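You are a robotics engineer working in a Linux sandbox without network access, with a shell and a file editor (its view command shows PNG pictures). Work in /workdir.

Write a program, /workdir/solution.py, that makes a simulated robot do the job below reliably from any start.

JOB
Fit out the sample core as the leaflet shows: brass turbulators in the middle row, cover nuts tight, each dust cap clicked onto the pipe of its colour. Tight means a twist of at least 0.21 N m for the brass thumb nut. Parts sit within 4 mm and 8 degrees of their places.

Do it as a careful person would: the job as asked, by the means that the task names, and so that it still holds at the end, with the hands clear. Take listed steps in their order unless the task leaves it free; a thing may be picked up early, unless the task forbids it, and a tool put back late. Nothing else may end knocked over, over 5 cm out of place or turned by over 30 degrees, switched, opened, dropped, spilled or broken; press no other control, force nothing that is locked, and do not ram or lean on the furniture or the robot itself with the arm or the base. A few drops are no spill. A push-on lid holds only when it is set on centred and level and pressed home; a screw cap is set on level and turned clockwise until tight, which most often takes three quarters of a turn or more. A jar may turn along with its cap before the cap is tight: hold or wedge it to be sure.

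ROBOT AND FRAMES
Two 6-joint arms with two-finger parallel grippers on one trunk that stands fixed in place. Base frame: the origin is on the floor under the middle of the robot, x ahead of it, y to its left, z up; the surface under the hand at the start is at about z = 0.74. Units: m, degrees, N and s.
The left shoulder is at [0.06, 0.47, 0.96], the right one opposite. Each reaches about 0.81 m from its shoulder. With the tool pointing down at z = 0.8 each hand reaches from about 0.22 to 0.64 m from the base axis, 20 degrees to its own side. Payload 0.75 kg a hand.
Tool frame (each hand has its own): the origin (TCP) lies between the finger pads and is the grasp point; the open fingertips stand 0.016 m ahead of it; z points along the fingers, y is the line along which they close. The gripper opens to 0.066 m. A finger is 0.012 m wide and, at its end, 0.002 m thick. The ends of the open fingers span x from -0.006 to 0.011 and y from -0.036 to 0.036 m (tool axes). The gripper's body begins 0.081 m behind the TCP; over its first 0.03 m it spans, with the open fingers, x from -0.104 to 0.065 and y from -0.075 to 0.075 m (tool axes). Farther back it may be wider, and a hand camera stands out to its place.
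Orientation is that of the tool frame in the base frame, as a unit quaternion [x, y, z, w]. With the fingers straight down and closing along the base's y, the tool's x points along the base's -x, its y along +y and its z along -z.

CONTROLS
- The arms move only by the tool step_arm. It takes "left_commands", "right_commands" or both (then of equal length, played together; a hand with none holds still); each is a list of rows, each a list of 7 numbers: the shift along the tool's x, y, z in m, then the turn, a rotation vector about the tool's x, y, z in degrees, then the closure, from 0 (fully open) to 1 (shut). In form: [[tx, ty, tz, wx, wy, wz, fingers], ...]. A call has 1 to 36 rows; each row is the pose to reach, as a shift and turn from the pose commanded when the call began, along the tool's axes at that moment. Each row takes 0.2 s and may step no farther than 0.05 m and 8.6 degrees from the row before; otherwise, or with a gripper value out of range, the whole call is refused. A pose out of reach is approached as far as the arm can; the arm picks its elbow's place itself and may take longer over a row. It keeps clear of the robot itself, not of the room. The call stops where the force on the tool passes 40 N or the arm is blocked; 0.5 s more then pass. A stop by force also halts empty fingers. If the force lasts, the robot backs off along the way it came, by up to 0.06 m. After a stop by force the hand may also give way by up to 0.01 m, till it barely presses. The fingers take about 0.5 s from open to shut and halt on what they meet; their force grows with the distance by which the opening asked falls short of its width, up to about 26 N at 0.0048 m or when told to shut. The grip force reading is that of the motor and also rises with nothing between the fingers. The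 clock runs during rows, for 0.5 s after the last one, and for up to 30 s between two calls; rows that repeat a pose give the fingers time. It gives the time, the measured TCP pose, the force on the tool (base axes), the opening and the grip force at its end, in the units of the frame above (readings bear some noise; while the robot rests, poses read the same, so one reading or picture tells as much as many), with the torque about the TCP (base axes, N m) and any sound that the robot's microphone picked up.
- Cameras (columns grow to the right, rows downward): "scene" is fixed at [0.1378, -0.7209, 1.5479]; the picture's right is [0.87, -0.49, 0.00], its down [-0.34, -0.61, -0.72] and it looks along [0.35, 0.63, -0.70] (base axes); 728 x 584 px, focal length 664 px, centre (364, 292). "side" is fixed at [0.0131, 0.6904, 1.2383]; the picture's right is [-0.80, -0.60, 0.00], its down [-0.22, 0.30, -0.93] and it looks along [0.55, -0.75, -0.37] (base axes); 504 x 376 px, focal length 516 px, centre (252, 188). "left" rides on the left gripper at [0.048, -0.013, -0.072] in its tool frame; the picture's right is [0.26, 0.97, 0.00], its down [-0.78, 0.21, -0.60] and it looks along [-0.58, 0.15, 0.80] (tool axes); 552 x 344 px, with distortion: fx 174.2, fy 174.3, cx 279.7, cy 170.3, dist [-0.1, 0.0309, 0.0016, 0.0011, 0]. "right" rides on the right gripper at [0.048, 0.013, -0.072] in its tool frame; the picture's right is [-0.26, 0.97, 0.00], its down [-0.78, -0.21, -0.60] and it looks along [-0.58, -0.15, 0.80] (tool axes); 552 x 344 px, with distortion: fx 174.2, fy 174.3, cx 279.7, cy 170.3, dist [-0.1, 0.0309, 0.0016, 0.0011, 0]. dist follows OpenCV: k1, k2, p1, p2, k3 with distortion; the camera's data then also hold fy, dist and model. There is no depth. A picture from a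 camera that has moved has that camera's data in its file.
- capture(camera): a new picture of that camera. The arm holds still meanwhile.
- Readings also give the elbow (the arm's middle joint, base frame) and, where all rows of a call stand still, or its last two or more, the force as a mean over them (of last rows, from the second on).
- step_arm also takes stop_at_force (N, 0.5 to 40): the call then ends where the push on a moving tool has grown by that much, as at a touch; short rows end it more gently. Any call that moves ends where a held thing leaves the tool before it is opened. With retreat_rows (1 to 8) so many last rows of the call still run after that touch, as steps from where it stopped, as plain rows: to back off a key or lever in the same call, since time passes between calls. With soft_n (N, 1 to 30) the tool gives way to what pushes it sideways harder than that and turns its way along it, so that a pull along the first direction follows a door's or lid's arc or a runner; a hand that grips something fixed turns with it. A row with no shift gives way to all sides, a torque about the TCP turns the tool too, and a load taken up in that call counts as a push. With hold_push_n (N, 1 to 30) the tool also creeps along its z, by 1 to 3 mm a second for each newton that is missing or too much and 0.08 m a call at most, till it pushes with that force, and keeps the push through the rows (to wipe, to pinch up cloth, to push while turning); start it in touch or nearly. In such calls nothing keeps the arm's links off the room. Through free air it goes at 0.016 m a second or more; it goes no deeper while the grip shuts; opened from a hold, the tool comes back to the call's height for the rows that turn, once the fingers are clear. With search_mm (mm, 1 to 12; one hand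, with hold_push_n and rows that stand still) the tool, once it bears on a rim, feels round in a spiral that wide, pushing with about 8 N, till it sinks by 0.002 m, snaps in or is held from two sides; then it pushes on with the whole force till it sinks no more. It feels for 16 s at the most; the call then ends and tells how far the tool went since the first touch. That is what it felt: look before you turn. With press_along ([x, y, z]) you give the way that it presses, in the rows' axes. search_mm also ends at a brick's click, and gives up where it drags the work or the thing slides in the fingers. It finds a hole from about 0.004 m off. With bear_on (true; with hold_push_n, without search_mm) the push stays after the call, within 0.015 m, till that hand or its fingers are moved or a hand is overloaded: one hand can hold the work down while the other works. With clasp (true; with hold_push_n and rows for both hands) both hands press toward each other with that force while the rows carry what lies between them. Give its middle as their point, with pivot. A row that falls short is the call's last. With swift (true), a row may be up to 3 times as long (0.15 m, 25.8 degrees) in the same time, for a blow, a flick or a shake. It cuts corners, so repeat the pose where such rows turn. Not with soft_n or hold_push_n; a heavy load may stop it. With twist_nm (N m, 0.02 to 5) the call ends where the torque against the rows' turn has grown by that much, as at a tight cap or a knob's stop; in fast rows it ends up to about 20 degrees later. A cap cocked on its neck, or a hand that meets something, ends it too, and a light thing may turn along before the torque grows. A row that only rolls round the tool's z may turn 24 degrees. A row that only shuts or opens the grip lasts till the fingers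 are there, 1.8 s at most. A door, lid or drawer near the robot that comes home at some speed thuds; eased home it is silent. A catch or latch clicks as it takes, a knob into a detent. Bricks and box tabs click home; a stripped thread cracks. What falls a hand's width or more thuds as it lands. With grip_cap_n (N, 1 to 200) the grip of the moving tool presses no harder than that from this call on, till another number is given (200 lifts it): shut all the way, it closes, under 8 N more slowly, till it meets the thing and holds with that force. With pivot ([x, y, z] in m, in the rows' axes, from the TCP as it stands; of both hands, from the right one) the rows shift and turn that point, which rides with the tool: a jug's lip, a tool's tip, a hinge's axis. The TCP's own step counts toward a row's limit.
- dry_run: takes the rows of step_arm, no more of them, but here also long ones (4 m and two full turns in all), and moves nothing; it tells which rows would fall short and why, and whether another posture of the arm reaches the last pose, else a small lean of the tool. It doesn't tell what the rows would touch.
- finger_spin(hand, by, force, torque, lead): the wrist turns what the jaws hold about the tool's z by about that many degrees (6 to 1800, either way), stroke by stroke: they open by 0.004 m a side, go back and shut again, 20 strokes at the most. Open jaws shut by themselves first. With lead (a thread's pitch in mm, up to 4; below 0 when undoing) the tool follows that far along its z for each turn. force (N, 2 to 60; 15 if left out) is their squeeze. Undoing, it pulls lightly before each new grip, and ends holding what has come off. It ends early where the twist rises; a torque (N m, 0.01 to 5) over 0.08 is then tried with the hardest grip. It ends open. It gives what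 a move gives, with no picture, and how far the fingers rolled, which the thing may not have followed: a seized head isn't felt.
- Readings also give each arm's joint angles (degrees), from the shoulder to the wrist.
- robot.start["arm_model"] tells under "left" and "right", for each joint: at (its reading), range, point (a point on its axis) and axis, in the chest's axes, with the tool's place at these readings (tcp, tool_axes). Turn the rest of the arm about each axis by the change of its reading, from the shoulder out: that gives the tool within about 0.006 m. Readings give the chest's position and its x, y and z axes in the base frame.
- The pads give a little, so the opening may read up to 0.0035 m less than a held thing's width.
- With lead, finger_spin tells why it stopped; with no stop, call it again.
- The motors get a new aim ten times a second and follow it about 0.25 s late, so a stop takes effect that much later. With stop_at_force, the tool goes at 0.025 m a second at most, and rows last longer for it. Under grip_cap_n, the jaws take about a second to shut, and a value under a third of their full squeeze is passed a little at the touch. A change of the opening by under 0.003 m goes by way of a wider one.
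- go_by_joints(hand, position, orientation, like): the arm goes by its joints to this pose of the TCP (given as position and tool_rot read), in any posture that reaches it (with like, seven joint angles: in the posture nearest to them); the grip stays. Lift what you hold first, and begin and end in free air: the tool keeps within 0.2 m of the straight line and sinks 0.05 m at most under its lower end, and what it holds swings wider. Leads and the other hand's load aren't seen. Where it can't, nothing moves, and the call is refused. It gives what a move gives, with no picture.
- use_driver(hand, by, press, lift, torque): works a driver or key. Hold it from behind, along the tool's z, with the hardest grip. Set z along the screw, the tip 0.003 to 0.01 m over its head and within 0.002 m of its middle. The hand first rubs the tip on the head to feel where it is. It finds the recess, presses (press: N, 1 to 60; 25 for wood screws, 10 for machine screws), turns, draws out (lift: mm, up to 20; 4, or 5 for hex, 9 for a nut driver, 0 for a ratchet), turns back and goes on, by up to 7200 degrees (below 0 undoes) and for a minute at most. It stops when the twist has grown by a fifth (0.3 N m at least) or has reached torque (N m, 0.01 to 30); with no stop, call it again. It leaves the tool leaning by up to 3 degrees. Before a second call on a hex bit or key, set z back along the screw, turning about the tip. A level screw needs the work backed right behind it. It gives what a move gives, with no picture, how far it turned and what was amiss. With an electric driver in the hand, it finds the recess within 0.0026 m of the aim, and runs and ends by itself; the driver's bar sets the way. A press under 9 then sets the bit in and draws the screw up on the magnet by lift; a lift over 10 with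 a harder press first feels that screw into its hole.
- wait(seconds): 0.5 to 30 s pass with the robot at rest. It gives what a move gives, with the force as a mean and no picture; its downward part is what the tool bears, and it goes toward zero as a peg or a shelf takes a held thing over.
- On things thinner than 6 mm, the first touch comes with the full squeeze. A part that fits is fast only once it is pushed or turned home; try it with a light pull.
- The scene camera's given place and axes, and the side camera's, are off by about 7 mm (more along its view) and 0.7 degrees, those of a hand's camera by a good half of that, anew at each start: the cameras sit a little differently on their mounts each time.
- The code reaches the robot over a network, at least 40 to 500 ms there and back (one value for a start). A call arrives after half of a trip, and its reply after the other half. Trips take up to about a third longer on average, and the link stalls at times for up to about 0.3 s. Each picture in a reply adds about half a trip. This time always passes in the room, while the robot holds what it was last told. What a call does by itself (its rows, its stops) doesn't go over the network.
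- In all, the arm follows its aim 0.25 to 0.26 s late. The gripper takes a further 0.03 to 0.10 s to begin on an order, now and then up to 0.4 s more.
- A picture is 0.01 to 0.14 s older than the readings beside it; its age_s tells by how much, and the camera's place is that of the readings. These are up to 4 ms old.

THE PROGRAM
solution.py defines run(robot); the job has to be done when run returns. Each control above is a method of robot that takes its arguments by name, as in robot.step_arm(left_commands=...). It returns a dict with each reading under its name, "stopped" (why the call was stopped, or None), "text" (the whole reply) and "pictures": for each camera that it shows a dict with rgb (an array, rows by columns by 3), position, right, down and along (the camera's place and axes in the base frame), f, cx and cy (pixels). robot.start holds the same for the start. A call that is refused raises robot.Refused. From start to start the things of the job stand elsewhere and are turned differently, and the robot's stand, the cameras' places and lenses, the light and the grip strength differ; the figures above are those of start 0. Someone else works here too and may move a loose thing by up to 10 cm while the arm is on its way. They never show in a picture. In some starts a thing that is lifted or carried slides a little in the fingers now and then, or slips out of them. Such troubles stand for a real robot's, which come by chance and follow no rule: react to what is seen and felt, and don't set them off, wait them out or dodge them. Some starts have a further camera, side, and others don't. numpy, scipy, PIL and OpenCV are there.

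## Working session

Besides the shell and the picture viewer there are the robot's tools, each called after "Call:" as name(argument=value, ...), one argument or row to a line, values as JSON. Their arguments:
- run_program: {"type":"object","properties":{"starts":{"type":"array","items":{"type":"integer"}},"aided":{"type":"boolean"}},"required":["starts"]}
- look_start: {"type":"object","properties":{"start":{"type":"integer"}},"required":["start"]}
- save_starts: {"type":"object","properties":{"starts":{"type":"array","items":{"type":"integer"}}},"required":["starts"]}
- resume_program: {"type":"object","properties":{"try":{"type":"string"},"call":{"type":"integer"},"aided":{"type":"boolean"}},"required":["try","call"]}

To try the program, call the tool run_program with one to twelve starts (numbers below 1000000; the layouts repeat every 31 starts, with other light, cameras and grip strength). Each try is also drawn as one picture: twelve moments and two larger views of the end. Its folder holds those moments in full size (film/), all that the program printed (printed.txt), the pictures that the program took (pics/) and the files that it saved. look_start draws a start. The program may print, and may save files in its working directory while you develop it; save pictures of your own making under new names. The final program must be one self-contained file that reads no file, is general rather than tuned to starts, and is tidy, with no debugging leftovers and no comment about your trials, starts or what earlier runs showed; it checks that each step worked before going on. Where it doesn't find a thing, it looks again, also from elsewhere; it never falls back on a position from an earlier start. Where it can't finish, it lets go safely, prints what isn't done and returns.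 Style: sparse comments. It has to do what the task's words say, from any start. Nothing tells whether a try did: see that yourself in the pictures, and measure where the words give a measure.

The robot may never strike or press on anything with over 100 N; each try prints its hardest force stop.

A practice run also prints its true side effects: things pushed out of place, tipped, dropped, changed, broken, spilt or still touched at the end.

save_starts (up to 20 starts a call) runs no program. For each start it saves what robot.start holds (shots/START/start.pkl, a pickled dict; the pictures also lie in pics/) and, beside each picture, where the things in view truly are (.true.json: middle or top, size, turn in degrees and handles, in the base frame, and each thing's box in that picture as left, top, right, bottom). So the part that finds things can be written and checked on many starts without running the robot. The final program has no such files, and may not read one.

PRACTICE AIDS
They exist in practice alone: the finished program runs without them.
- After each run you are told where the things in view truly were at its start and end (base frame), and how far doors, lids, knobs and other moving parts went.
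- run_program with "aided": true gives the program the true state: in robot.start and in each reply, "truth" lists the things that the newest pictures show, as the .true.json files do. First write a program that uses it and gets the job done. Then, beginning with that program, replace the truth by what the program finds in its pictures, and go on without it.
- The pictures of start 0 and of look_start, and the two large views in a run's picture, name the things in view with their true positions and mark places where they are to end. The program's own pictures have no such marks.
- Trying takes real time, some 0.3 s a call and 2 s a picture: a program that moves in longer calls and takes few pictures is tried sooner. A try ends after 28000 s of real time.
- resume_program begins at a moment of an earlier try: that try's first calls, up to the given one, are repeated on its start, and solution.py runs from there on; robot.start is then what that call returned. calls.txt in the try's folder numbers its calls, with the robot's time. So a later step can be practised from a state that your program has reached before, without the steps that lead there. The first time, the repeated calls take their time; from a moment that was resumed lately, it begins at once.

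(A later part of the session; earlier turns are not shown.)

```bash
cd /workdir && cat src/c_parts.py src/d_arm.py
```

```text
# ---------------------------------------------------------------- the parts' shapes

TABLE = 0.74
SHEET = TABLE + 0.072
HALF_SHEET = (0.062, 0.100)
BACK_ROW = [np.array([0.032, 0.038 * k, 0]) for k in (-1.5, -0.5, 0.5, 1.5)]
MIDDLE_ROW = [np.array([0.0, 0.038 * k, 0]) for k in (-1, 0, 1)]
FRONT_ROW = [hole * (-1, 1, 1) for hole in BACK_ROW]
TUBES = BACK_ROW + MIDDLE_ROW + FRONT_ROW
TUBE_RADIUS = 10.4 * MM


def core_model(eye):
    e = Edges()
    for n, hole in enumerate(TUBES):
        e.circle(hole, TUBE_RADIUS, LIGHT, -0.6, 20, tag=n)
    e.slab(eye, HALF_SHEET, -3 * MM, 0, WARM, 0.2, tag=-1)
    return e


SLOTS = [np.array([0.046 * i, 0.040 * j, 0]) for i in (-1.5, -0.5, 0.5, 1.5) for j in (-1, 0, 1)]
HALF_RACK = (0.092, 0.070)
HALF_TAB, TAB, BLADE = 14 * MM, 14 * MM, 66 * MM
STUDS = [0.085 * Y, -0.085 * Y]
STUD = 36 * MM
PIPES = [np.array([0, 0.135, 0.003]), np.array([0, -0.135, 0.003])]


def rack_model(eye):
    e = Edges()
    for n, slot in enumerate(SLOTS):
        e.circle(slot, 10.5 * MM, LIGHT, -0.4, 16, tag=n)
    for out, along, d, w in ((X, Y, *HALF_RACK), (-X, Y, *HALF_RACK), (Y, X, *HALF_RACK[::-1]), (-Y, X, *HALF_RACK[::-1])):
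        if eye @ out < d:
            e.line(d * out - (w - 4 * MM) * along, d * out + (w - 4 * MM) * along, out, WARM, 0.25, tag=-1)
    return e


def blade_model(eye):
    """A turbulator's blade, half a turn of twist below the tab's foot."""
    e = Edges()
    u = np.linspace(0.22, 0.95, 36)
    turn = 185 * DEG * u * u * (3 - 2 * u)
    for side in (-1, 1):
        out = side * np.column_stack([np.cos(turn), np.sin(turn), 0 * u])
        P = out * np.interp(u, (0.82, 1), (9.1 * MM, 4 * MM))[:, None] + (1.5 * MM - BLADE * u[:, None]) * Z
        tangent, sight = unit(np.gradient(P, axis=0)), unit(P - eye)
        e.add(P, tangent, unit(np.cross(tangent, sight)), ANY, 0.25)
    return e


def tab_model(eye):
    e = Edges()
    across = unit(np.cross(X, TAB * Z - eye))
    for side in (-1, 1):
        top = TAB * Z + side * 0.9 * MM * across
        e.line(top - 13 * MM * X, top + 13 * MM * X, side * across, ANY, 0.25, 1.5 * MM)
        end = side * HALF_TAB * X
        e.line(end + MM * Z, end + (TAB - MM) * Z, unit(np.cross(Z, end - eye)), ANY, 0.25, 1.5 * MM)
    return e


def finger_points(opening, side, points):
    """Points on a finger, given in mm as (x, outward from the pad, z), in the tool's frame."""
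    return (np.array(points) * MM + opening / 2 * Y) * (1, side, 1)


def fingers_model(opening):
    def model(eye):
        e = Edges()
        for side in (-1, 1):
            for ends, out, step in (([(4.1, 0.15, 15.5), (-0.2, 0.05, 15.3)], Z - side * Y, 0.8 * MM),
                                    ([(-2.6, 0.3, 12.6), (-21.9, 5.7, -40.2)], -X - side * Y, 4 * MM),
                                    ([(8.55, 3.55, 12.3), (13.1, 12.9, -9.8)], X + side * Y + Z, 2 * MM)):
                e.line(*finger_points(opening, side, ends), out, LIGHT, -0.5, step)
        return e
    return model


FINGER_HULLS = [[(-2, 0, 15.5), (6, 0, 15.5), (8, 3, 15), (-2, 3, 15), (15.5, 17.5, -20), (17, 3, -20),
                 (-26, 6, -50), (-27, 8, -58), (17, 3, -50)],
                [(15.5, 18, -22), (16, 4, -22), (18, 26, -33), (18, 5, -31), (22.5, 32, -43), (23, 6, -42),
                 (24, 33, -53), (20, 8, -68), (20, 33, -68), (-25, 8, -68), (-25, 33, -68)]]


def filled(points):
    """The points, and more along every line between two of them."""
    t = np.linspace(0, 1, 6)[:, None, None, None]
    return (points[:, None] * t + points[None] * (1 - t)).reshape(-1, 3)


@functools.cache
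def hand_cloud(opening, sign):
    """Points on the hand's surface in the tool's frame, each with the room it is to be given."""
    def ring(z, x0, x1, y0, y1):
        return [(x, y, z) for x in (x0, (x0 + x1) / 2, x1) for y in np.linspace(y0, y1, 2 + int((y1 - y0) / 9))]

    zs = np.r_[15.4:-20:-3.0, -22:-80:-6.0]
    knots = (-80, -53, -43, -20, 12, 15.4)
    sections = zip(zs, *(np.interp(zs, knots, v) for v in ((-25, -26, -23, -15, -3, -2), (22, 24, 23, 17, 8.6, 6),
                                                           (0, 0, 0, 0, 0, 0), (33, 33, 32, 20, 4.5, 3))))
    finger = [point for section in sections for point in ring(*section)]
    rest = (ring(-81, -24, 24, -75, 75) + ring(-105, -24, 24, -75, 75) + ring(-96, -104, -60, -25, 25)
            + ring(-130, -40, 40, -40, 40) + ring(-165, -40, 40, -40, 40)
            + [(x, y - 14 * sign, z) for depth, reach in ((-70, 58), (-82, 66), (-94, 62))
               for x, y, z in ring(depth, 32, reach, -13, 13)])
    P = np.vstack([finger_points(opening, side, finger) for side in (-1, 1)] + [np.array(rest) * MM])
    return P, np.interp(P[:, 2], (-0.07, 0.012), (11 * MM, 3.5 * MM))


def block(T, half, top, radius=0.0):
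    """An obstacle that stands on the table: a box with rounded sides, up to a height above its frame."""
    return [T[0, 3], T[1, 3], yaw_of(T), half[0], half[1], radius, T[2, 3] + top]


def gaps(P, blocks):
    """How far each point is from the nearest obstacle, or from the table."""
    x, y, yaw, hx, hy, radius, top = np.array(blocks).T
    dx, dy = P[:, :1] - x, P[:, 1:2] - y
    u = np.abs(dx * np.cos(yaw) + dy * np.sin(yaw)) - hx
    v = np.abs(dy * np.cos(yaw) - dx * np.sin(yaw)) - hy
    side = np.hypot(np.maximum(u, 0), np.maximum(v, 0)) + np.minimum(np.maximum(u, v), 0) - radius
    over = P[:, 2:] - top
    gap = np.hypot(np.maximum(side, 0), np.maximum(over, 0)) + np.minimum(np.maximum(side, over), 0)
    return np.minimum(gap.min(1), P[:, 2] - TABLE)


# ---------------------------------------------------------------- arms

WRIST = 0.2
STRETCH = 0.593
OPEN = 0.066


class Chain:
    """An arm's kinematics."""

    def __init__(self, model, chest):
        self.used = [i for i, axis in enumerate(model["axis"]) if norm(axis) > 0.5]
        self.at = np.radians(model["at"])[self.used]
        self.limits = np.radians(model["range"])[self.used]
        self.axes = unit(np.array(model["axis"])[self.used])
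        self.points = np.array(model["point"])[self.used] + chest
        self.tcp = frame(chest + model["tcp"], squared_up(np.transpose(model["tool_axes"])))
        self.shoulder = self.points[1]

    def forward(self, q):
        T, axes, points = np.eye(4), [], []
        for axis, point, turn in zip(self.axes, self.points, q - self.at):
            axes.append(T[:3, :3] @ axis)
            points.append(put(T, point))
            R = rot(axis * turn)
            T = T @ frame(point - R @ point, R)
        return T @ self.tcp, np.array(axes), np.array(points)

    def inverse(self, T, q):
        for _ in range(60):
            now, axes, points = self.forward(q)
            miss = np.r_[T[:3, 3] - now[:3, 3], rotvec(T[:3, :3] @ now[:3, :3].T)]
            if np.abs(miss).max() < 1e-6:
                return q
            J = np.vstack([np.cross(axes, now[:3, 3] - points).T, axes.T])
            step = np.linalg.solve(J.T @ J + 1e-7 * np.eye(6), J.T @ miss)
            q = q + step * min(1.0, 0.25 / np.abs(step).max())
        raise Trouble("a pose is out of reach")

    def carry(self, q, wrist):
        """Brings the wrist to a point by the three great joints."""
        q = q.copy()
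        for _ in range(12):
            now, axes, points = self.forward(q)
            at = put(now, -WRIST * Z)
            if norm(wrist - at) < 1e-5:
                break
            step = np.linalg.solve(np.cross(axes[:3], at - points[:3]).T, wrist - at)
            q[:3] += step * min(1.0, 0.3 / np.abs(step).max())
        return q

    def posture(self, T):
        """The joint angles for a pose, with the elbow up and the forearm rolled least."""
        to, home = (put(P, -WRIST * Z) - self.shoulder for P in (T, self.tcp))
        if norm(to) > STRETCH + 0.009:
            raise Trouble("a pose is out of reach")
        q = self.at.copy()
        q[0] += wrap(np.arctan2(to[1], to[0]) - np.arctan2(home[1], home[0])) * self.axes[0, 2]
        q = self.carry(q, self.shoulder + to)
        q[3:] = 0, 0.7, 0
        q = wrap(self.inverse(T, q))
        return wrap(q * (1, 1, 1, 1, -1, 1) + np.array([0, 0, 0, np.pi, 0, np.pi])) if abs(q[3]) > 125 * DEG else q


def steps_to(length, step):
    n = int(np.ceil(length / step)) if length > MM else 0
    return [length * (k + 1) / n for k in range(n)]


def between(A, B, t):
    """A pose on the way from A to B; the wrist goes straight, so it stays within reach."""
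    R = A[:3, :3] @ rot(t * rotvec(A[:3, :3].T @ B[:3, :3]))
    return frame((1 - t) * put(A, -WRIST * Z) + t * put(B, -WRIST * Z) + WRIST * R[:, 2], R)


def apart(A, B, shift, turn):
    """How many steps of this shift and turn lie between two poses."""
    d = untwist(inv(A) @ B)
    return max(norm(d[:3]) / shift, norm(d[3:]) / turn)


class Arm:
    """One arm, moved in true poses: the joints' offsets, their sag and their friction are made up for."""

    DEAD = np.array([0.012, 0.02, 0.025, 0.05, 0.05, 0.08]) * DEG
    BAND = np.array([0.13, 0.85, 0.25, 0.08, 0.08, 0.08]) * DEG
    SAG = np.array([0, -1.3, -0.35, 0, -0.4, 0]) * DEG

    def __init__(self, robot, side):
        self.robot, self.side = robot, side
        self.sign = 1 if side == "left" else -1
        self.chain = Chain(robot.start["arm_model"][side], np.round(robot.start["chest position"], 2))
        self.offset, self.way = np.zeros(6), np.zeros(6)
        self.closure = 0.0
        self.cloud, self.load = hand_cloud(OPEN, self.sign)[0], np.zeros((0, 3))
        self.note(robot.wait(seconds=1.0))
        view = View(robot.capture(camera=side)["pictures"][side])
        self.mount = self.mount_read = inv(self.chain.forward(self.q)[0]) @ view.read
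        self.swing_to(self.q)

    def note(self, reply):
        self.reply = reply
        read = frame(reply[self.side + "_position"], Rotation.from_quat(reply[self.side + "_tool_rot"]).as_matrix())
        self.q = self.chain.inverse(read, np.radians(reply[self.side + "_joint angles"])[self.chain.used])
        self.opening = reply[self.side + "_opening"]
        self.force = np.array(reply[self.side + "_force"])

    @property
    def tool(self):
        return self.chain.forward(self.q + self.offset)[0]

    def bearing(self, p):
        d = p - self.chain.shoulder
        return np.arctan2(d[1], d[0])

    def stretch(self, T):
        return norm(put(T, -WRIST * Z) - self.chain.shoulder)

    def strain(self, T):
        """How awkward a pose is for the arm: stretched, cramped, or with the wrist nearly straight."""
        to = put(T, -WRIST * Z) - self.chain.shoulder
        if norm(to) > STRETCH:
            return np.inf
        dip = np.arccos(norm(to) / 0.606) - np.arcsin(to[2] / norm(to))
        bend = np.degrees(np.arccos((np.cos(dip) * unit(to * (X + Y)) - np.sin(dip) * Z) @ T[:3, 2]))
        excess = (norm(to) - 0.545) / 0.02, (0.28 - norm(to)) / 0.04, (24 - bend) / 10, (bend - 85) / 10
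        return float(np.sum(np.maximum(excess, 0) ** 2))

    def crowding(self, T, opening, blocks):
        """How close the hand comes to things in a pose."""
        P, room = hand_cloud(round(opening, 3), self.sign)
        share = (gaps(put(T, P), blocks) / room).min()
        return np.inf if share < 0.3 else 9 * max(1 - share, 0) ** 2

    def look(self):
        view = View(self.robot.capture(camera=self.side)["pictures"][self.side])
        view.q = self.q = self.chain.inverse(view.read @ inv(self.mount_read), self.q)
        view.pose = self.tool @ self.mount
        for side in (-1, 1):
            for hull in FINGER_HULLS:
                view.hide(put(inv(self.mount), filled(finger_points(self.opening, side, hull))))
        return view

    def joints(self, poses, start=None):
        path = [self.q if start is None else start]
        for T in poses:
            q = self.chain.inverse(T, path[-1] + self.offset) - self.offset
            if np.any(np.abs(q - self.chain.limits.mean(1)) > np.ptp(self.chain.limits, axis=1) / 2 - 2 * DEG):
                raise Trouble("a joint would pass its limit")
            path.append(q)
        return path[1:]

    def swing_to(self, aim):
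        """Goes by the joints; this also makes the motors' aim known again."""
        T, like = self.chain.forward(aim)[0], np.zeros(7)
        like[self.chain.used] = np.degrees(aim)
        self.note(self.robot.go_by_joints(hand=self.side, position=T[:3, 3].tolist(), like=like.tolist(),
                                          orientation=Rotation.from_matrix(T[:3, :3]).as_quat().tolist()))
        self.aim = aim

    def send(self, aims, closure=None, **options):
        """Plays the motors' aims, with more rows wherever a step is too long."""
        self.closure = self.closure if closure is None else float(np.clip(closure, 0, 1))
        steps, last = [], self.aim
        for aim in aims:
            n = 1 + int(apart(self.chain.forward(last)[0], self.chain.forward(aim)[0], 0.044, 7.8 * DEG))
            steps += [last + (aim - last) * (k + 1) / n for k in range(n)]
            last = aim
        for first in range(0, len(steps), 36):
            poses, back = [self.chain.forward(q)[0] for q in steps[first:first + 36]], inv(self.chain.forward(self.aim)[0])
            rows = [(untwist(back @ T) / sigmas(1, DEG)).tolist() + [self.closure] for T in poses]
            self.note(self.robot.step_arm(**{self.side + "_commands": rows}, **options))
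            if self.reply["stopped"]:
                self.aim = self.q
                break
            self.aim = self.chain.inverse(poses[-1], self.q)
        return self.reply

    def follow(self, path, closure=None, hold=2, fresh=True, **options):
        """Goes through the joint angles; each motor is aimed ahead by what its friction swallows."""
        sag = self.SAG if fresh else self.aim - self.q - self.way * self.BAND
        at, aim, aims = self.q, self.aim, []
        for q in path:
            moves = np.abs(q - at) > self.DEAD
            self.way = np.where(moves, np.sign(q - at), self.way)
            aim = np.where(moves, q + sag + self.way * self.BAND, aim)
            at = np.where(moves, q, at)
            aims.append(aim)
        return self.send(aims + [aim] * hold, closure, **options)

    def go(self, *goals, pace=0.035, **options):
        """Goes straight by way of the goals."""
        poses, last = [], self.tool
        for goal in goals:
            n = 1 + int(apart(last, goal, pace, min(7.5 * DEG, pace / 0.2)))
            poses += [between(last, goal, (k + 1) / n) for k in range(n)]
            last = goal
        return self.follow(self.joints(poses), **options)

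    def creep(self, shift, pace=0.006, hold=1, **options):
        """Shifts the tool a little, with the motors' lag taken as it is now."""
        return self.go(shifted(self.tool, shift), pace=pace, hold=hold, fresh=False, **options)

    def settle(self, point, target, heights, within=0.5 * MM, tries=3):
        """Lowers a point of the tool onto the vertical through a target, step by step."""
        for height in heights:
            self.creep((target + height * Z - put(self.tool, point)) * (0.75, 0.75, 0.85))
        for _ in range(tries):
            miss = target + heights[-1] * Z - put(self.tool, point)
            if norm(miss[:2]) < within and miss[2] > -1.5 * MM:
                break
            self.creep(0.75 * np.r_[miss[:2], min(miss[2], -0.4 * MM)])
        return put(self.tool, point) - target

    def lowest(self, T):
        return put(T, np.vstack([self.cloud, self.load]))[:, 2].min()

    def travel(self, goal, floor, opening=None):
        """Rises, crosses by the joints with the hand and its load above a floor, and sinks to the goal."""
        closure = None if opening is None else 1 - opening / OPEN
        here = self.tool
        rise = self.joints([shifted(here, h * Z) for h in steps_to(floor - self.lowest(here), 0.03)])
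        above = shifted(goal, max(0.0, floor - self.lowest(goal)) * Z)
        start, end = (rise or [self.q])[-1], self.chain.posture(above) - self.offset
        n = 1 + int(max(np.abs((end - start) / np.radians([5, 6, 8, 12, 8, 12]))))
        cross = []
        for k in range(n):
            q = start + (end - start) * (k + 1) / n
            T = self.chain.forward(q + self.offset)[0]
            cross.append(self.chain.carry(q + self.offset, put(T, -WRIST * Z) + max(0.0, floor - self.lowest(T)) * Z) - self.offset)
        sink = self.joints([shifted(above, -h * Z) for h in steps_to(above[2, 3] - goal[2, 3], 0.025)], cross[-1])
        if rise and closure is not None:
            self.follow(rise, hold=0)
            rise = []
        self.follow(rise + cross + sink, closure)
        if self.reply["stopped"]:
            raise Trouble("the %s arm was stopped on its way" % self.side)

    def grip(self, opening, rows=2, **options):
        return self.send([self.aim] * rows, 1 - opening / OPEN, **options)


class Survey:
    """Finds the core's place, the joints' offsets and the cameras' mounts from sightings of core and fingers."""

    def __init__(self, arms):
        self.arms = arms
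        self.core = None
        self.sightings = []
        self.mounts = {arm: np.zeros(6) for arm in arms}

    def add(self, arm, q, fit):
        """A sighting of the core, or of the fingers where q is None."""
        weight = np.linalg.inv(0.3 * fit.cov + np.diag(sigmas(0.25 * MM, 0.1 * DEG) ** 2))
        self.sightings.append((arm, q, fit.T, weight))
        for _ in range(3 if len(self.sightings) < 30 else 1):
            self.improve()

    def improve(self):
        sigma = np.r_[1, 1, 1.5 * MM, 1, np.tile(np.r_[np.array([1.5, 1, 1, 3, 3, 4]) * DEG,
                                                         2.5 * MM, 2.5 * MM, 4.5 * MM, [0.4 * DEG] * 3], 2)]
        state = np.concatenate([[0, 0, 0 if self.core is None else self.core[2, 3] - SHEET, 0]]
                               + [np.r_[arm.offset, self.mounts[arm]] for arm in self.arms])
        H, g = np.diag(sigma ** -2.0), -state / sigma ** 2
        for arm, q, seen, weight in self.sightings:
            J, at = np.zeros((6, len(state))), 4 + 12 * self.arms.index(arm)
            T = inv(arm.mount)
            if q is not None:
                tool, axes, points = arm.chain.forward(q + arm.offset)
                T = T @ inv(tool) @ self.core
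                back = self.core[:3, :3].T
                J[:3, :3], J[5, 3] = back, 1
                J[:, at:at + 6] = -np.vstack([back @ np.cross(axes, self.core[:3, 3] - points).T, back @ axes.T])
            back = T[:3, :3].T
            J[:3, at + 6:at + 9] = J[3:, at + 9:at + 12] = -back
            J[:3, at + 9:at + 12] = -back @ np.cross(np.eye(3), T[:3, 3]).T
            miss = untwist(inv(seen) @ T)
            trust = 1 / (1 + miss @ weight @ miss / 50) if len(self.sightings) > 14 else 1
            H += trust * J.T @ weight @ J
            g -= trust * J.T @ weight @ miss
        step = np.linalg.solve(H, g)
        if self.core is not None:
            self.core = flat(self.core[:3, 3] + step[:3], yaw_of(self.core) + step[3])
        for arm, d in zip(self.arms, step[4:].reshape(-1, 12)):
            arm.offset = arm.offset + d[:6]
            self.mounts[arm] = self.mounts[arm] + d[6:]
            arm.mount = arm.mount_read @ twist(self.mounts[arm])
```

```bash
cd /workdir && cat src/e_bench.py src/f_turb.py
```

```text
# ---------------------------------------------------------------- finding things

def viewpoint(point, distance, azimuth, lean, roll=0.0):
    """The tool's pose that shows a point in the clear part of the hand camera's picture."""
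    R = leaning(azimuth, lean) @ rot(Z * roll)
    return frame(point - R @ (np.array([0.048, 0, -0.072]) + distance * unit(np.array([-0.17, 0, 1]))), R)


class Bench:
    """Both arms, and what their cameras have found."""

    def __init__(self, robot):
        self.robot = robot
        self.left, self.right = self.arms = [Arm(robot, "left"), Arm(robot, "right")]
        self.survey = Survey(self.arms)
        self.rack = self.busy = None

    @property
    def core(self):
        return self.survey.core

    def park(self, arm):
        azimuth = -arm.sign * 12 * DEG
        home = frame(arm.chain.shoulder + 0.33 * heading(azimuth) + 0.03 * Z, leaning(azimuth, 10 * DEG))
        arm.travel(home, SHEET + 0.06)

    def call_on(self, arm):
        """Gives the bench to one arm; the other stands back."""
        for other in self.arms:
            if other is not arm and self.busy in (other, None):
                self.park(other)
        self.busy = arm

    def regard(self, arm, point, distance, swing=0.0, lean=30 * DEG, roll=0.0):
        """Takes a picture of a point, leaning farther where the arm is too short."""
        self.call_on(arm)
        while True:
            goal = viewpoint(point, distance, arm.bearing(point) + swing, lean, roll)
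            if arm.stretch(goal) < STRETCH - 0.01:
                break
            lean, distance = min(lean + 2 * DEG, 50 * DEG), distance + 4 * MM
        goal = shifted(goal, max(0.0, SHEET + STUD + 0.012 - arm.lowest(goal)) * Z)
        arm.travel(goal, SHEET + STUD + 0.012)
        return arm.look()

    def sight_fingers(self, arm, view):
        view.hidden, hidden = np.zeros_like(view.hidden), view.hidden
        model, T = fingers_model(arm.opening), inv(arm.mount_read)
        doubt = np.r_[3 * MM, 3 * MM, 4 * MM, [0.4 * DEG] * 3]
        fit = refine(view, model, search(view, model, T, np.diag(doubt), 1.2 * MM), 3 * doubt, prior=T)
        view.hidden = hidden
        if fit.share > 0.8:
            self.survey.add(arm, None, fit)
        return fit.share > 0.8

    def sight_core(self, arm, view, places=None, swing=0.0):
        fits = []
        for place in places or [self.core]:
            T = inv(view.pose) @ place
            if swing:
                T = search(view, core_model, T, spread(T, sigmas(swing / 8, DEG), swing), 3 * MM)
            fits.append(refine(view, core_model, T, sigmas(0.02, 10 * DEG), (4, 2.5, 1.5) if swing else (2.5, 1.5)))
        fit = max(fits, key=lambda f: f.count)
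        if fit.count < 110 or fit.share < 0.6:
            return False
        if self.core is None:
            place = view.pose @ fit.T
            self.survey.core = flat([*place[:2, 3], SHEET], yaw_of(place))
        self.survey.add(arm, view.q, fit)
        view.pose = arm.chain.forward(view.q + arm.offset)[0] @ arm.mount
        return True

    def calibrate(self, arm):
        ahead = np.array([0.56, 0.0, SHEET])
        for distance, shift, swing in ((0.28, 0, 0), (0.34, 0.12, 15), (0.34, -0.12, -15), (0.42, 0, 0)):
            centre = ahead + shift * Y if self.core is None else self.core[:3, 3]
            view = self.regard(arm, centre, distance, swing * DEG, 33 * DEG)
            self.sight_fingers(arm, view)
            places = scan(view, core_model, centre, (0.16, 0.2), np.arange(-24, 25, 4) * DEG, keep=3)
            if self.sight_core(arm, view, places, 3 * DEG):
                break
        else:
            raise Trouble("the core is not in sight")
        seen = 0
        for n, (distance, swing, lean, roll) in enumerate((
                (0.2, 0, 38, 0), (0.21, 32, 28, 0), (0.24, 30, 42, -28), (0.33, 0, 45, 30), (0.26, -10, 15, -25),
                (0.21, -32, 28, 0), (0.22, -30, 44, 25), (0.18, 0, 30, 0))):
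            view = self.regard(arm, self.core[:3, 3], distance, swing * DEG, lean * DEG, roll * DEG)
            if n % 3 == 0:
                self.sight_fingers(arm, view)
            seen += self.sight_core(arm, view, swing=(2 if n < 4 else 0.7) * DEG)
        if seen < 5:
            raise Trouble("the %s arm could not be calibrated" % arm.side)

    def fixed_blocks(self):
        core = self.core
        blocks = [block(core, HALF_SHEET, 0)]
        blocks += [block(core @ frame(stud), (0, 0), STUD, 4 * MM) for stud in STUDS]
        blocks += [block(core @ frame(pipe), (0, 0), 0, 9 * MM) for pipe in PIPES]
        blocks += [block(core @ frame((0.16 + d) * X + 0.04 * Y), (0.06, 0.14), 1.85 * d) for d in (0.015, 0.04, 0.07)]
        return blocks + ([] if self.rack is None else [block(self.rack, HALF_RACK, 0)])

    def find_rack(self):
        arm, guess = self.left, np.array([0.49, 0.24, SHEET])
        for shift, distance in ((0, 0.26), (0.07 * Y, 0.3), (-0.07 * X, 0.3), (0.07 * X, 0.34)):
            view = self.regard(arm, guess + shift, distance, 10 * DEG, 28 * DEG)
            places = scan(view, rack_model, guess, (0.17, 0.18), np.arange(-56, 57, 4) * DEG, keep=3)
            fits = [refine(view, rack_model, inv(view.pose) @ T, sigmas(4 * MM, 2 * DEG) * (1, 1, 0.3, 0.1, 0.1, 1))
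                    for T in places]
            fit = max(fits, key=lambda f: f.count)
            if fit.count > 130 and fit.share > 0.6:
                self.rack = levelled(view.pose @ fit.T)
                view = self.face_rack()
                if view:
                    return view
        raise Trouble("the rack is not in sight")

    def face_rack(self):
        """Looks at the tabs' faces, and makes sure of the rack's place."""
        swing = np.clip(yaw_of(self.rack) - self.left.bearing(self.rack[:3, 3]), -35 * DEG, 35 * DEG)
        view = self.regard(self.left, self.rack[:3, 3], 0.21, swing, 38 * DEG)
        fit = refine(view, rack_model, inv(view.pose) @ self.rack, sigmas(2 * MM, DEG) * (1, 1, 1, 0.1, 0.1, 1))
        if fit.count > 160 and fit.share > 0.62:
            self.rack = levelled(view.pose @ fit.T)
            return view


# ---------------------------------------------------------------- turbulators

PINCH = np.array([2 * MM, 0, 14 * MM])
TIP_GAP = 3.5 * MM
LEVER, PLAY = 10 * MM, 1.2 * MM
FLOOR = SHEET + STUD + 0.014


class Hole:
    """A hole of the rack or the core, and the turbulator that hangs in it."""

    def __init__(self, p, metal=None, yaw=0.0):
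        self.p, self.metal, self.yaw = p, metal, yaw

    def block(self):
        return block(flat(self.p, self.yaw), (HALF_TAB - 2 * MM, 0), TAB, 3 * MM)


@functools.cache
def tab_grip(lean):
    """The tool's pose on a tab that lies along x, in the frame of its hole."""
    R = leaning(0, lean)
    P = hand_cloud(0.0, 1)[0]
    low = (P[P[:, 2] > 0] @ R.T)[:, 2].min()
    return frame(-(R @ PINCH) * (X + Y) + (TIP_GAP - low) * Z, R)


def straddle(skew):
    """The opening that clears a tab which lies askew between the fingers."""
    return 14 * MM + 18 * MM * np.tan(abs(skew))


def tone(view, P):
    uv = view.project(put(inv(view.pose), P))
    seen = view.sees(uv, 1)
    return np.median(logs(view.sample(uv[seen][None]))[0] @ HUES.T, 0) if seen.mean() > 0.4 else None


class Turbulators:
    def __init__(self, bench):
        self.bench = bench
        view = bench.find_rack()
        self.slots = [Hole(put(bench.rack, slot), yaw=yaw_of(bench.rack) - 90 * DEG) for slot in SLOTS]
        self.tubes = [Hole(put(bench.core, tube)) for tube in TUBES]
        self.along = yaw_of(bench.core) + 90 * DEG
        self.read_rack(view)

    def read_rack(self, view):
        rack = self.bench.rack
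        wood = tone(view, put(rack, [(x, y, 0) for x in np.linspace(-0.085, 0.085, 12) for y in (-0.063, 0.063)]))
        face = np.array([(0, y, z) for y in np.linspace(-8, 8, 5) for z in (7, 9, 11)]) * MM
        for hole, slot in zip(self.slots, SLOTS):
            seen = tone(view, put(rack, slot + face))
            if seen is not None:
                light, yellow = (seen - wood)[[LIGHT, YELLOW]]
                hole.metal = "brass" if yellow > 0.17 else "steel" if max(abs(light), -2 * yellow) > 0.2 else None

    def blocks(self, near, but=None):
        return self.bench.fixed_blocks() + [hole.block() for hole in self.slots + self.tubes
                                            if hole.metal and hole is not but and norm(hole.p - near) < 0.19]

    def best_azimuth(self, arm, hole, lean, blocks, cost_of, opening_of):
        """The best way to face a hole with a given lean, and its cost."""
        options = []
        for azimuth in arm.bearing(hole.p) + np.arange(-110, 111, 5) * DEG:
            T = flat(hole.p, azimuth) @ tab_grip(lean)
            cost = cost_of(azimuth) + ((azimuth - arm.bearing(hole.p)) / (70 * DEG)) ** 2
            options.append((cost + max(arm.strain(T), arm.strain(shifted(T, 0.12 * Z))), azimuth, T))
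        best = (np.inf, None)
        for cost, azimuth, T in sorted(options, key=lambda option: option[0]):
            if cost >= best[0]:
                break
            cost += arm.crowding(T, opening_of(azimuth), blocks)
            best = min(best, (cost, azimuth), key=lambda option: option[0])
        return best

    def plan(self, arm, source, target, along=None):
        """Cost, lean and the two azimuths for moving a turbulator; its tab may be wanted along a heading."""
        def skew(azimuth):
            return wrap(azimuth - source.yaw, np.pi)

        def pick_cost(azimuth):
            return (skew(azimuth) / (22 * DEG)) ** 2 if abs(skew(azimuth)) < 42 * DEG else np.inf

        def place_cost(azimuth):
            if along is None:
                return (wrap(azimuth - self.along, np.pi) / (80 * DEG)) ** 2
            return (wrap(azimuth - along, np.pi) / (35 * DEG)) ** 2

        plans = []
        around_source, around_target = self.blocks(source.p), self.blocks(target.p, source)
        for lean in np.arange(16, 59, 3) * DEG:
            second, place = self.best_azimuth(arm, target, lean, around_target, place_cost, lambda _: 10 * MM)
            if second < np.inf:
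                first, pick = self.best_azimuth(arm, source, lean, around_source, pick_cost, lambda a: straddle(skew(a)))
                plans.append((first + second + (lean / (50 * DEG)) ** 2, lean, pick, place))
        return min(plans, key=lambda plan: plan[0], default=(np.inf,))

    def pick(self, arm, hole, lean, azimuth):
        """Draws a turbulator from its hole and gives its pose in the tool's frame."""
        goal = flat(hole.p, azimuth) @ tab_grip(lean)
        arm.travel(shifted(goal, 0.024 * Z), FLOOR, straddle(wrap(azimuth - hole.yaw, np.pi)))
        arm.settle(put(inv(goal), hole.p), hole.p, np.array([17, 11, 4, 0]) * MM, 0.8 * MM, 2)
        arm.grip(0, rows=5)
        held = inv(arm.tool) @ flat(hole.p, azimuth)
        held = frame(held[:3, 3] * (X + Z), rot(Y * np.arctan2(held[0, 2], held[2, 2])))
        arm.load = put(held, [-BLADE * Z])
        arm.creep((BLADE + 0.012) * Z, pace=0.012, hold=0)
        hole.metal, hole.yaw = None, azimuth
        return held

    def in_hand(self, arm, held, doubt):
        """Where the blade hangs now; None if the hand is empty."""
        view = arm.look()
        for sigma in (doubt, 3 * doubt):
            T, clear = match(view, blade_model, inv(arm.mount) @ held @ frame(-3 * MM * Z),
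                             np.array([1.2 * sigma, 0.4, 4, 0.3, sigma, 0.5]) * sigmas(MM, DEG), 0.7 * MM, int(300 * sigma))
            if clear > 0.56:
                return arm.mount @ T

    def insert(self, arm, hole, held, azimuth):
        """Lowers the held turbulator into a hole and lets go."""
        arm.travel(shifted(flat(hole.p, azimuth) @ inv(held), (BLADE + 0.018) * Z), FLOOR)
        for attempt in range(4):
            seen = self.in_hand(arm, held, 1 + 2 * min(attempt, 1))
            if seen is None:
                raise Trouble("a turbulator is lost")
            held, tip = seen, put(seen, -BLADE * Z)
            if tilt_of(arm.tool @ held) > 3 * DEG:
                arm.travel(shifted(flat(hole.p, azimuth) @ inv(held), (BLADE + 0.018) * Z), SHEET + 0.01)
            arm.settle(tip, hole.p, np.array([10, 5]) * MM, 1.0 * MM, 2)
            for depth in (12 * MM, 32 * MM, 54 * MM, BLADE - MM):
                arm.creep(hole.p - depth * Z - put(arm.tool, tip), pace=0.008)
                sunk = hole.p[2] - put(arm.tool, tip)[2]
                if arm.reply["stopped"] or sunk < depth - 6 * MM:
                    break
            if sunk > 24 * MM:
                arm.grip(10 * MM, rows=3)
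                arm.load = arm.load[:0]
                return arm.go(shifted(arm.tool, 0.03 * Z), pace=0.012, hold=0)
            arm.go(shifted(arm.tool, (sunk + 0.018) * Z), pace=0.012)
        raise Trouble("a turbulator does not go in")

    def read_tab(self, view, hole, around):
        """Measures how the tab in a hole is turned; False if none is seen."""
        yaws = hole.yaw + np.arange(-around, around + 1, 18) * DEG
        T, clear = max((match(view, tab_model, inv(view.pose) @ flat(hole.p, yaw),
                              np.array([1, 1, 0.5, 0.5, 0.5, 8]) * sigmas(MM, DEG), 0.8 * MM, 100) for yaw in yaws),
                       key=lambda found: found[1])
        if clear > 0.56:
            hole.yaw = yaw_of(view.pose @ T)
        return clear > 0.56

    def nudge(self, arm, hole, off):
        """Pushes the tab's nearer end round with the shut fingertips until it lies along its row."""
        blocks, options = self.blocks(hole.p, hole), []
        for lean in np.arange(20, 59, 6) * DEG:
            cost, azimuth = self.best_azimuth(arm, Hole(hole.p + 8 * MM * (np.sign(off) * Y - X)), lean, blocks,
                                              lambda a: (a / (60 * DEG)) ** 2, lambda _: 6 * MM)
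            options.append((cost + (lean / (40 * DEG)) ** 2, lean, azimuth))
        cost, lean, azimuth = min(options, key=lambda option: option[0])
        if cost == np.inf:
            return
        upright = flat(0, azimuth) @ tab_grip(lean)
        tips = put(upright, hand_cloud(0.0, arm.sign)[0])
        tips = tips[(tips[:, 2] < TAB) & (np.linalg.norm(tips, axis=1) < 0.04)]

        def touching(angle, gap):
            end = np.sign(off) * heading(self.along + angle)
            push = np.sign(off) * np.cross(end, Z)
            reach = (tips[tips @ end + LEVER < HALF_TAB] @ push).max()
            return shifted(upright, hole.p + LEVER * end - (reach + MM + gap) * push)

        start, end = touching(off, 5 * MM), touching(0, -PLAY)
        arm.travel(shifted(start, 0.02 * Z), SHEET + TAB + 0.008 if arm.lowest(arm.tool) < FLOOR else FLOOR, 0.0)
        arm.settle(np.zeros(3), start[:3, 3], np.array([13, 6, 1]) * MM, 1.5 * MM, 1)
        arc = [touching(angle, 2 * MM - PLAY) for angle in np.linspace(off, 0, 2 + int(abs(off) / (15 * DEG)))]
        drift = inv(start) @ arm.tool
        arm.go(*[T @ frame(R=drift[:3, :3]) for T in arc], pace=0.004, hold=1, fresh=False)
        for _ in range(4):
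            miss = put(end, PINCH) - put(arm.tool, PINCH)
            if miss[0] < 0.35 * MM:
                break
            arm.creep(np.r_[0.8 * miss[:2], min(miss[2], 0)])
        arm.creep(-4 * MM * heading(azimuth / 2), hold=0)
        arm.go(shifted(arm.tool, 0.06 * Z), pace=0.02)
        hole.yaw = self.along

    def square(self, arm, hole):
        """Turns a tab along its row, and makes sure that it is there."""
        for _ in range(5):
            off = wrap(hole.yaw - self.along, np.pi)
            if abs(off) > 4.5 * DEG:
                self.nudge(arm, hole, off)
            else:
                arm.go(shifted(arm.tool, 0.03 * Z))
            view = arm.look()
            if not (self.read_tab(view, hole, 18) or self.read_tab(view, hole, 90)):
                raise Trouble("no tab is seen in a tube")
            if abs(wrap(hole.yaw - self.along, np.pi)) <= 4.5 * DEG:
                return

    def move(self, arm, source, target, plan):
        _, lean, first, second = plan
        metal = source.metal
        self.bench.call_on(arm)
        held = self.pick(arm, source, lean, first)
        self.insert(arm, target, held, second)
        target.metal, target.yaw = metal, second

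    def fill(self, row, metal):
        """Fills a row; what the left arm cannot reach it leaves in a nearer tube for the right one."""
        left, right = self.bench.arms
        far = [tube for tube in row if norm((tube.p - left.chain.shoulder)[:2]) > 0.745]
        for tube in far[::-1] + [tube for tube in row if tube not in far]:
            sources = [slot for slot in self.slots if slot.metal == metal]
            if not sources:
                raise Trouble("no %s turbulator is left" % metal)
            direct, source = min(((self.plan(left, slot, tube), slot) for slot in sources), key=lambda o: o[0][0])
            routes = [(direct[0], [(left, source, tube, direct)])]
            for stop in self.tubes if direct[0] > 6 else []:
                if stop.metal or stop is tube or (stop not in row and (stop in self.tubes[4:7]) == (metal == "brass")):
                    continue
                first, source = min(((self.plan(left, slot, stop, right.bearing(stop.p)), slot) for slot in sources[-3:]),
                                    key=lambda o: o[0][0])
                if first[0] < np.inf:
                    second = self.plan(right, Hole(stop.p, metal, first[3]), tube)
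                    routes.append((0.5 * (first[0] + second[0]) + (2 if stop in row else 5),
                                   [(left, source, stop, first), (right, stop, tube, second)]))
            cost, route = min(routes, key=lambda o: o[0])
            if cost == np.inf:
                raise Trouble("a tube is out of reach")
            for leg in route:
                self.move(*leg)
            self.square(route[-1][0], tube)

    def run(self):
        for row, metal in ((self.tubes[:4], "steel"), (self.tubes[4:7], "brass"), (self.tubes[7:], "steel")):
            self.fill(row, metal)
```

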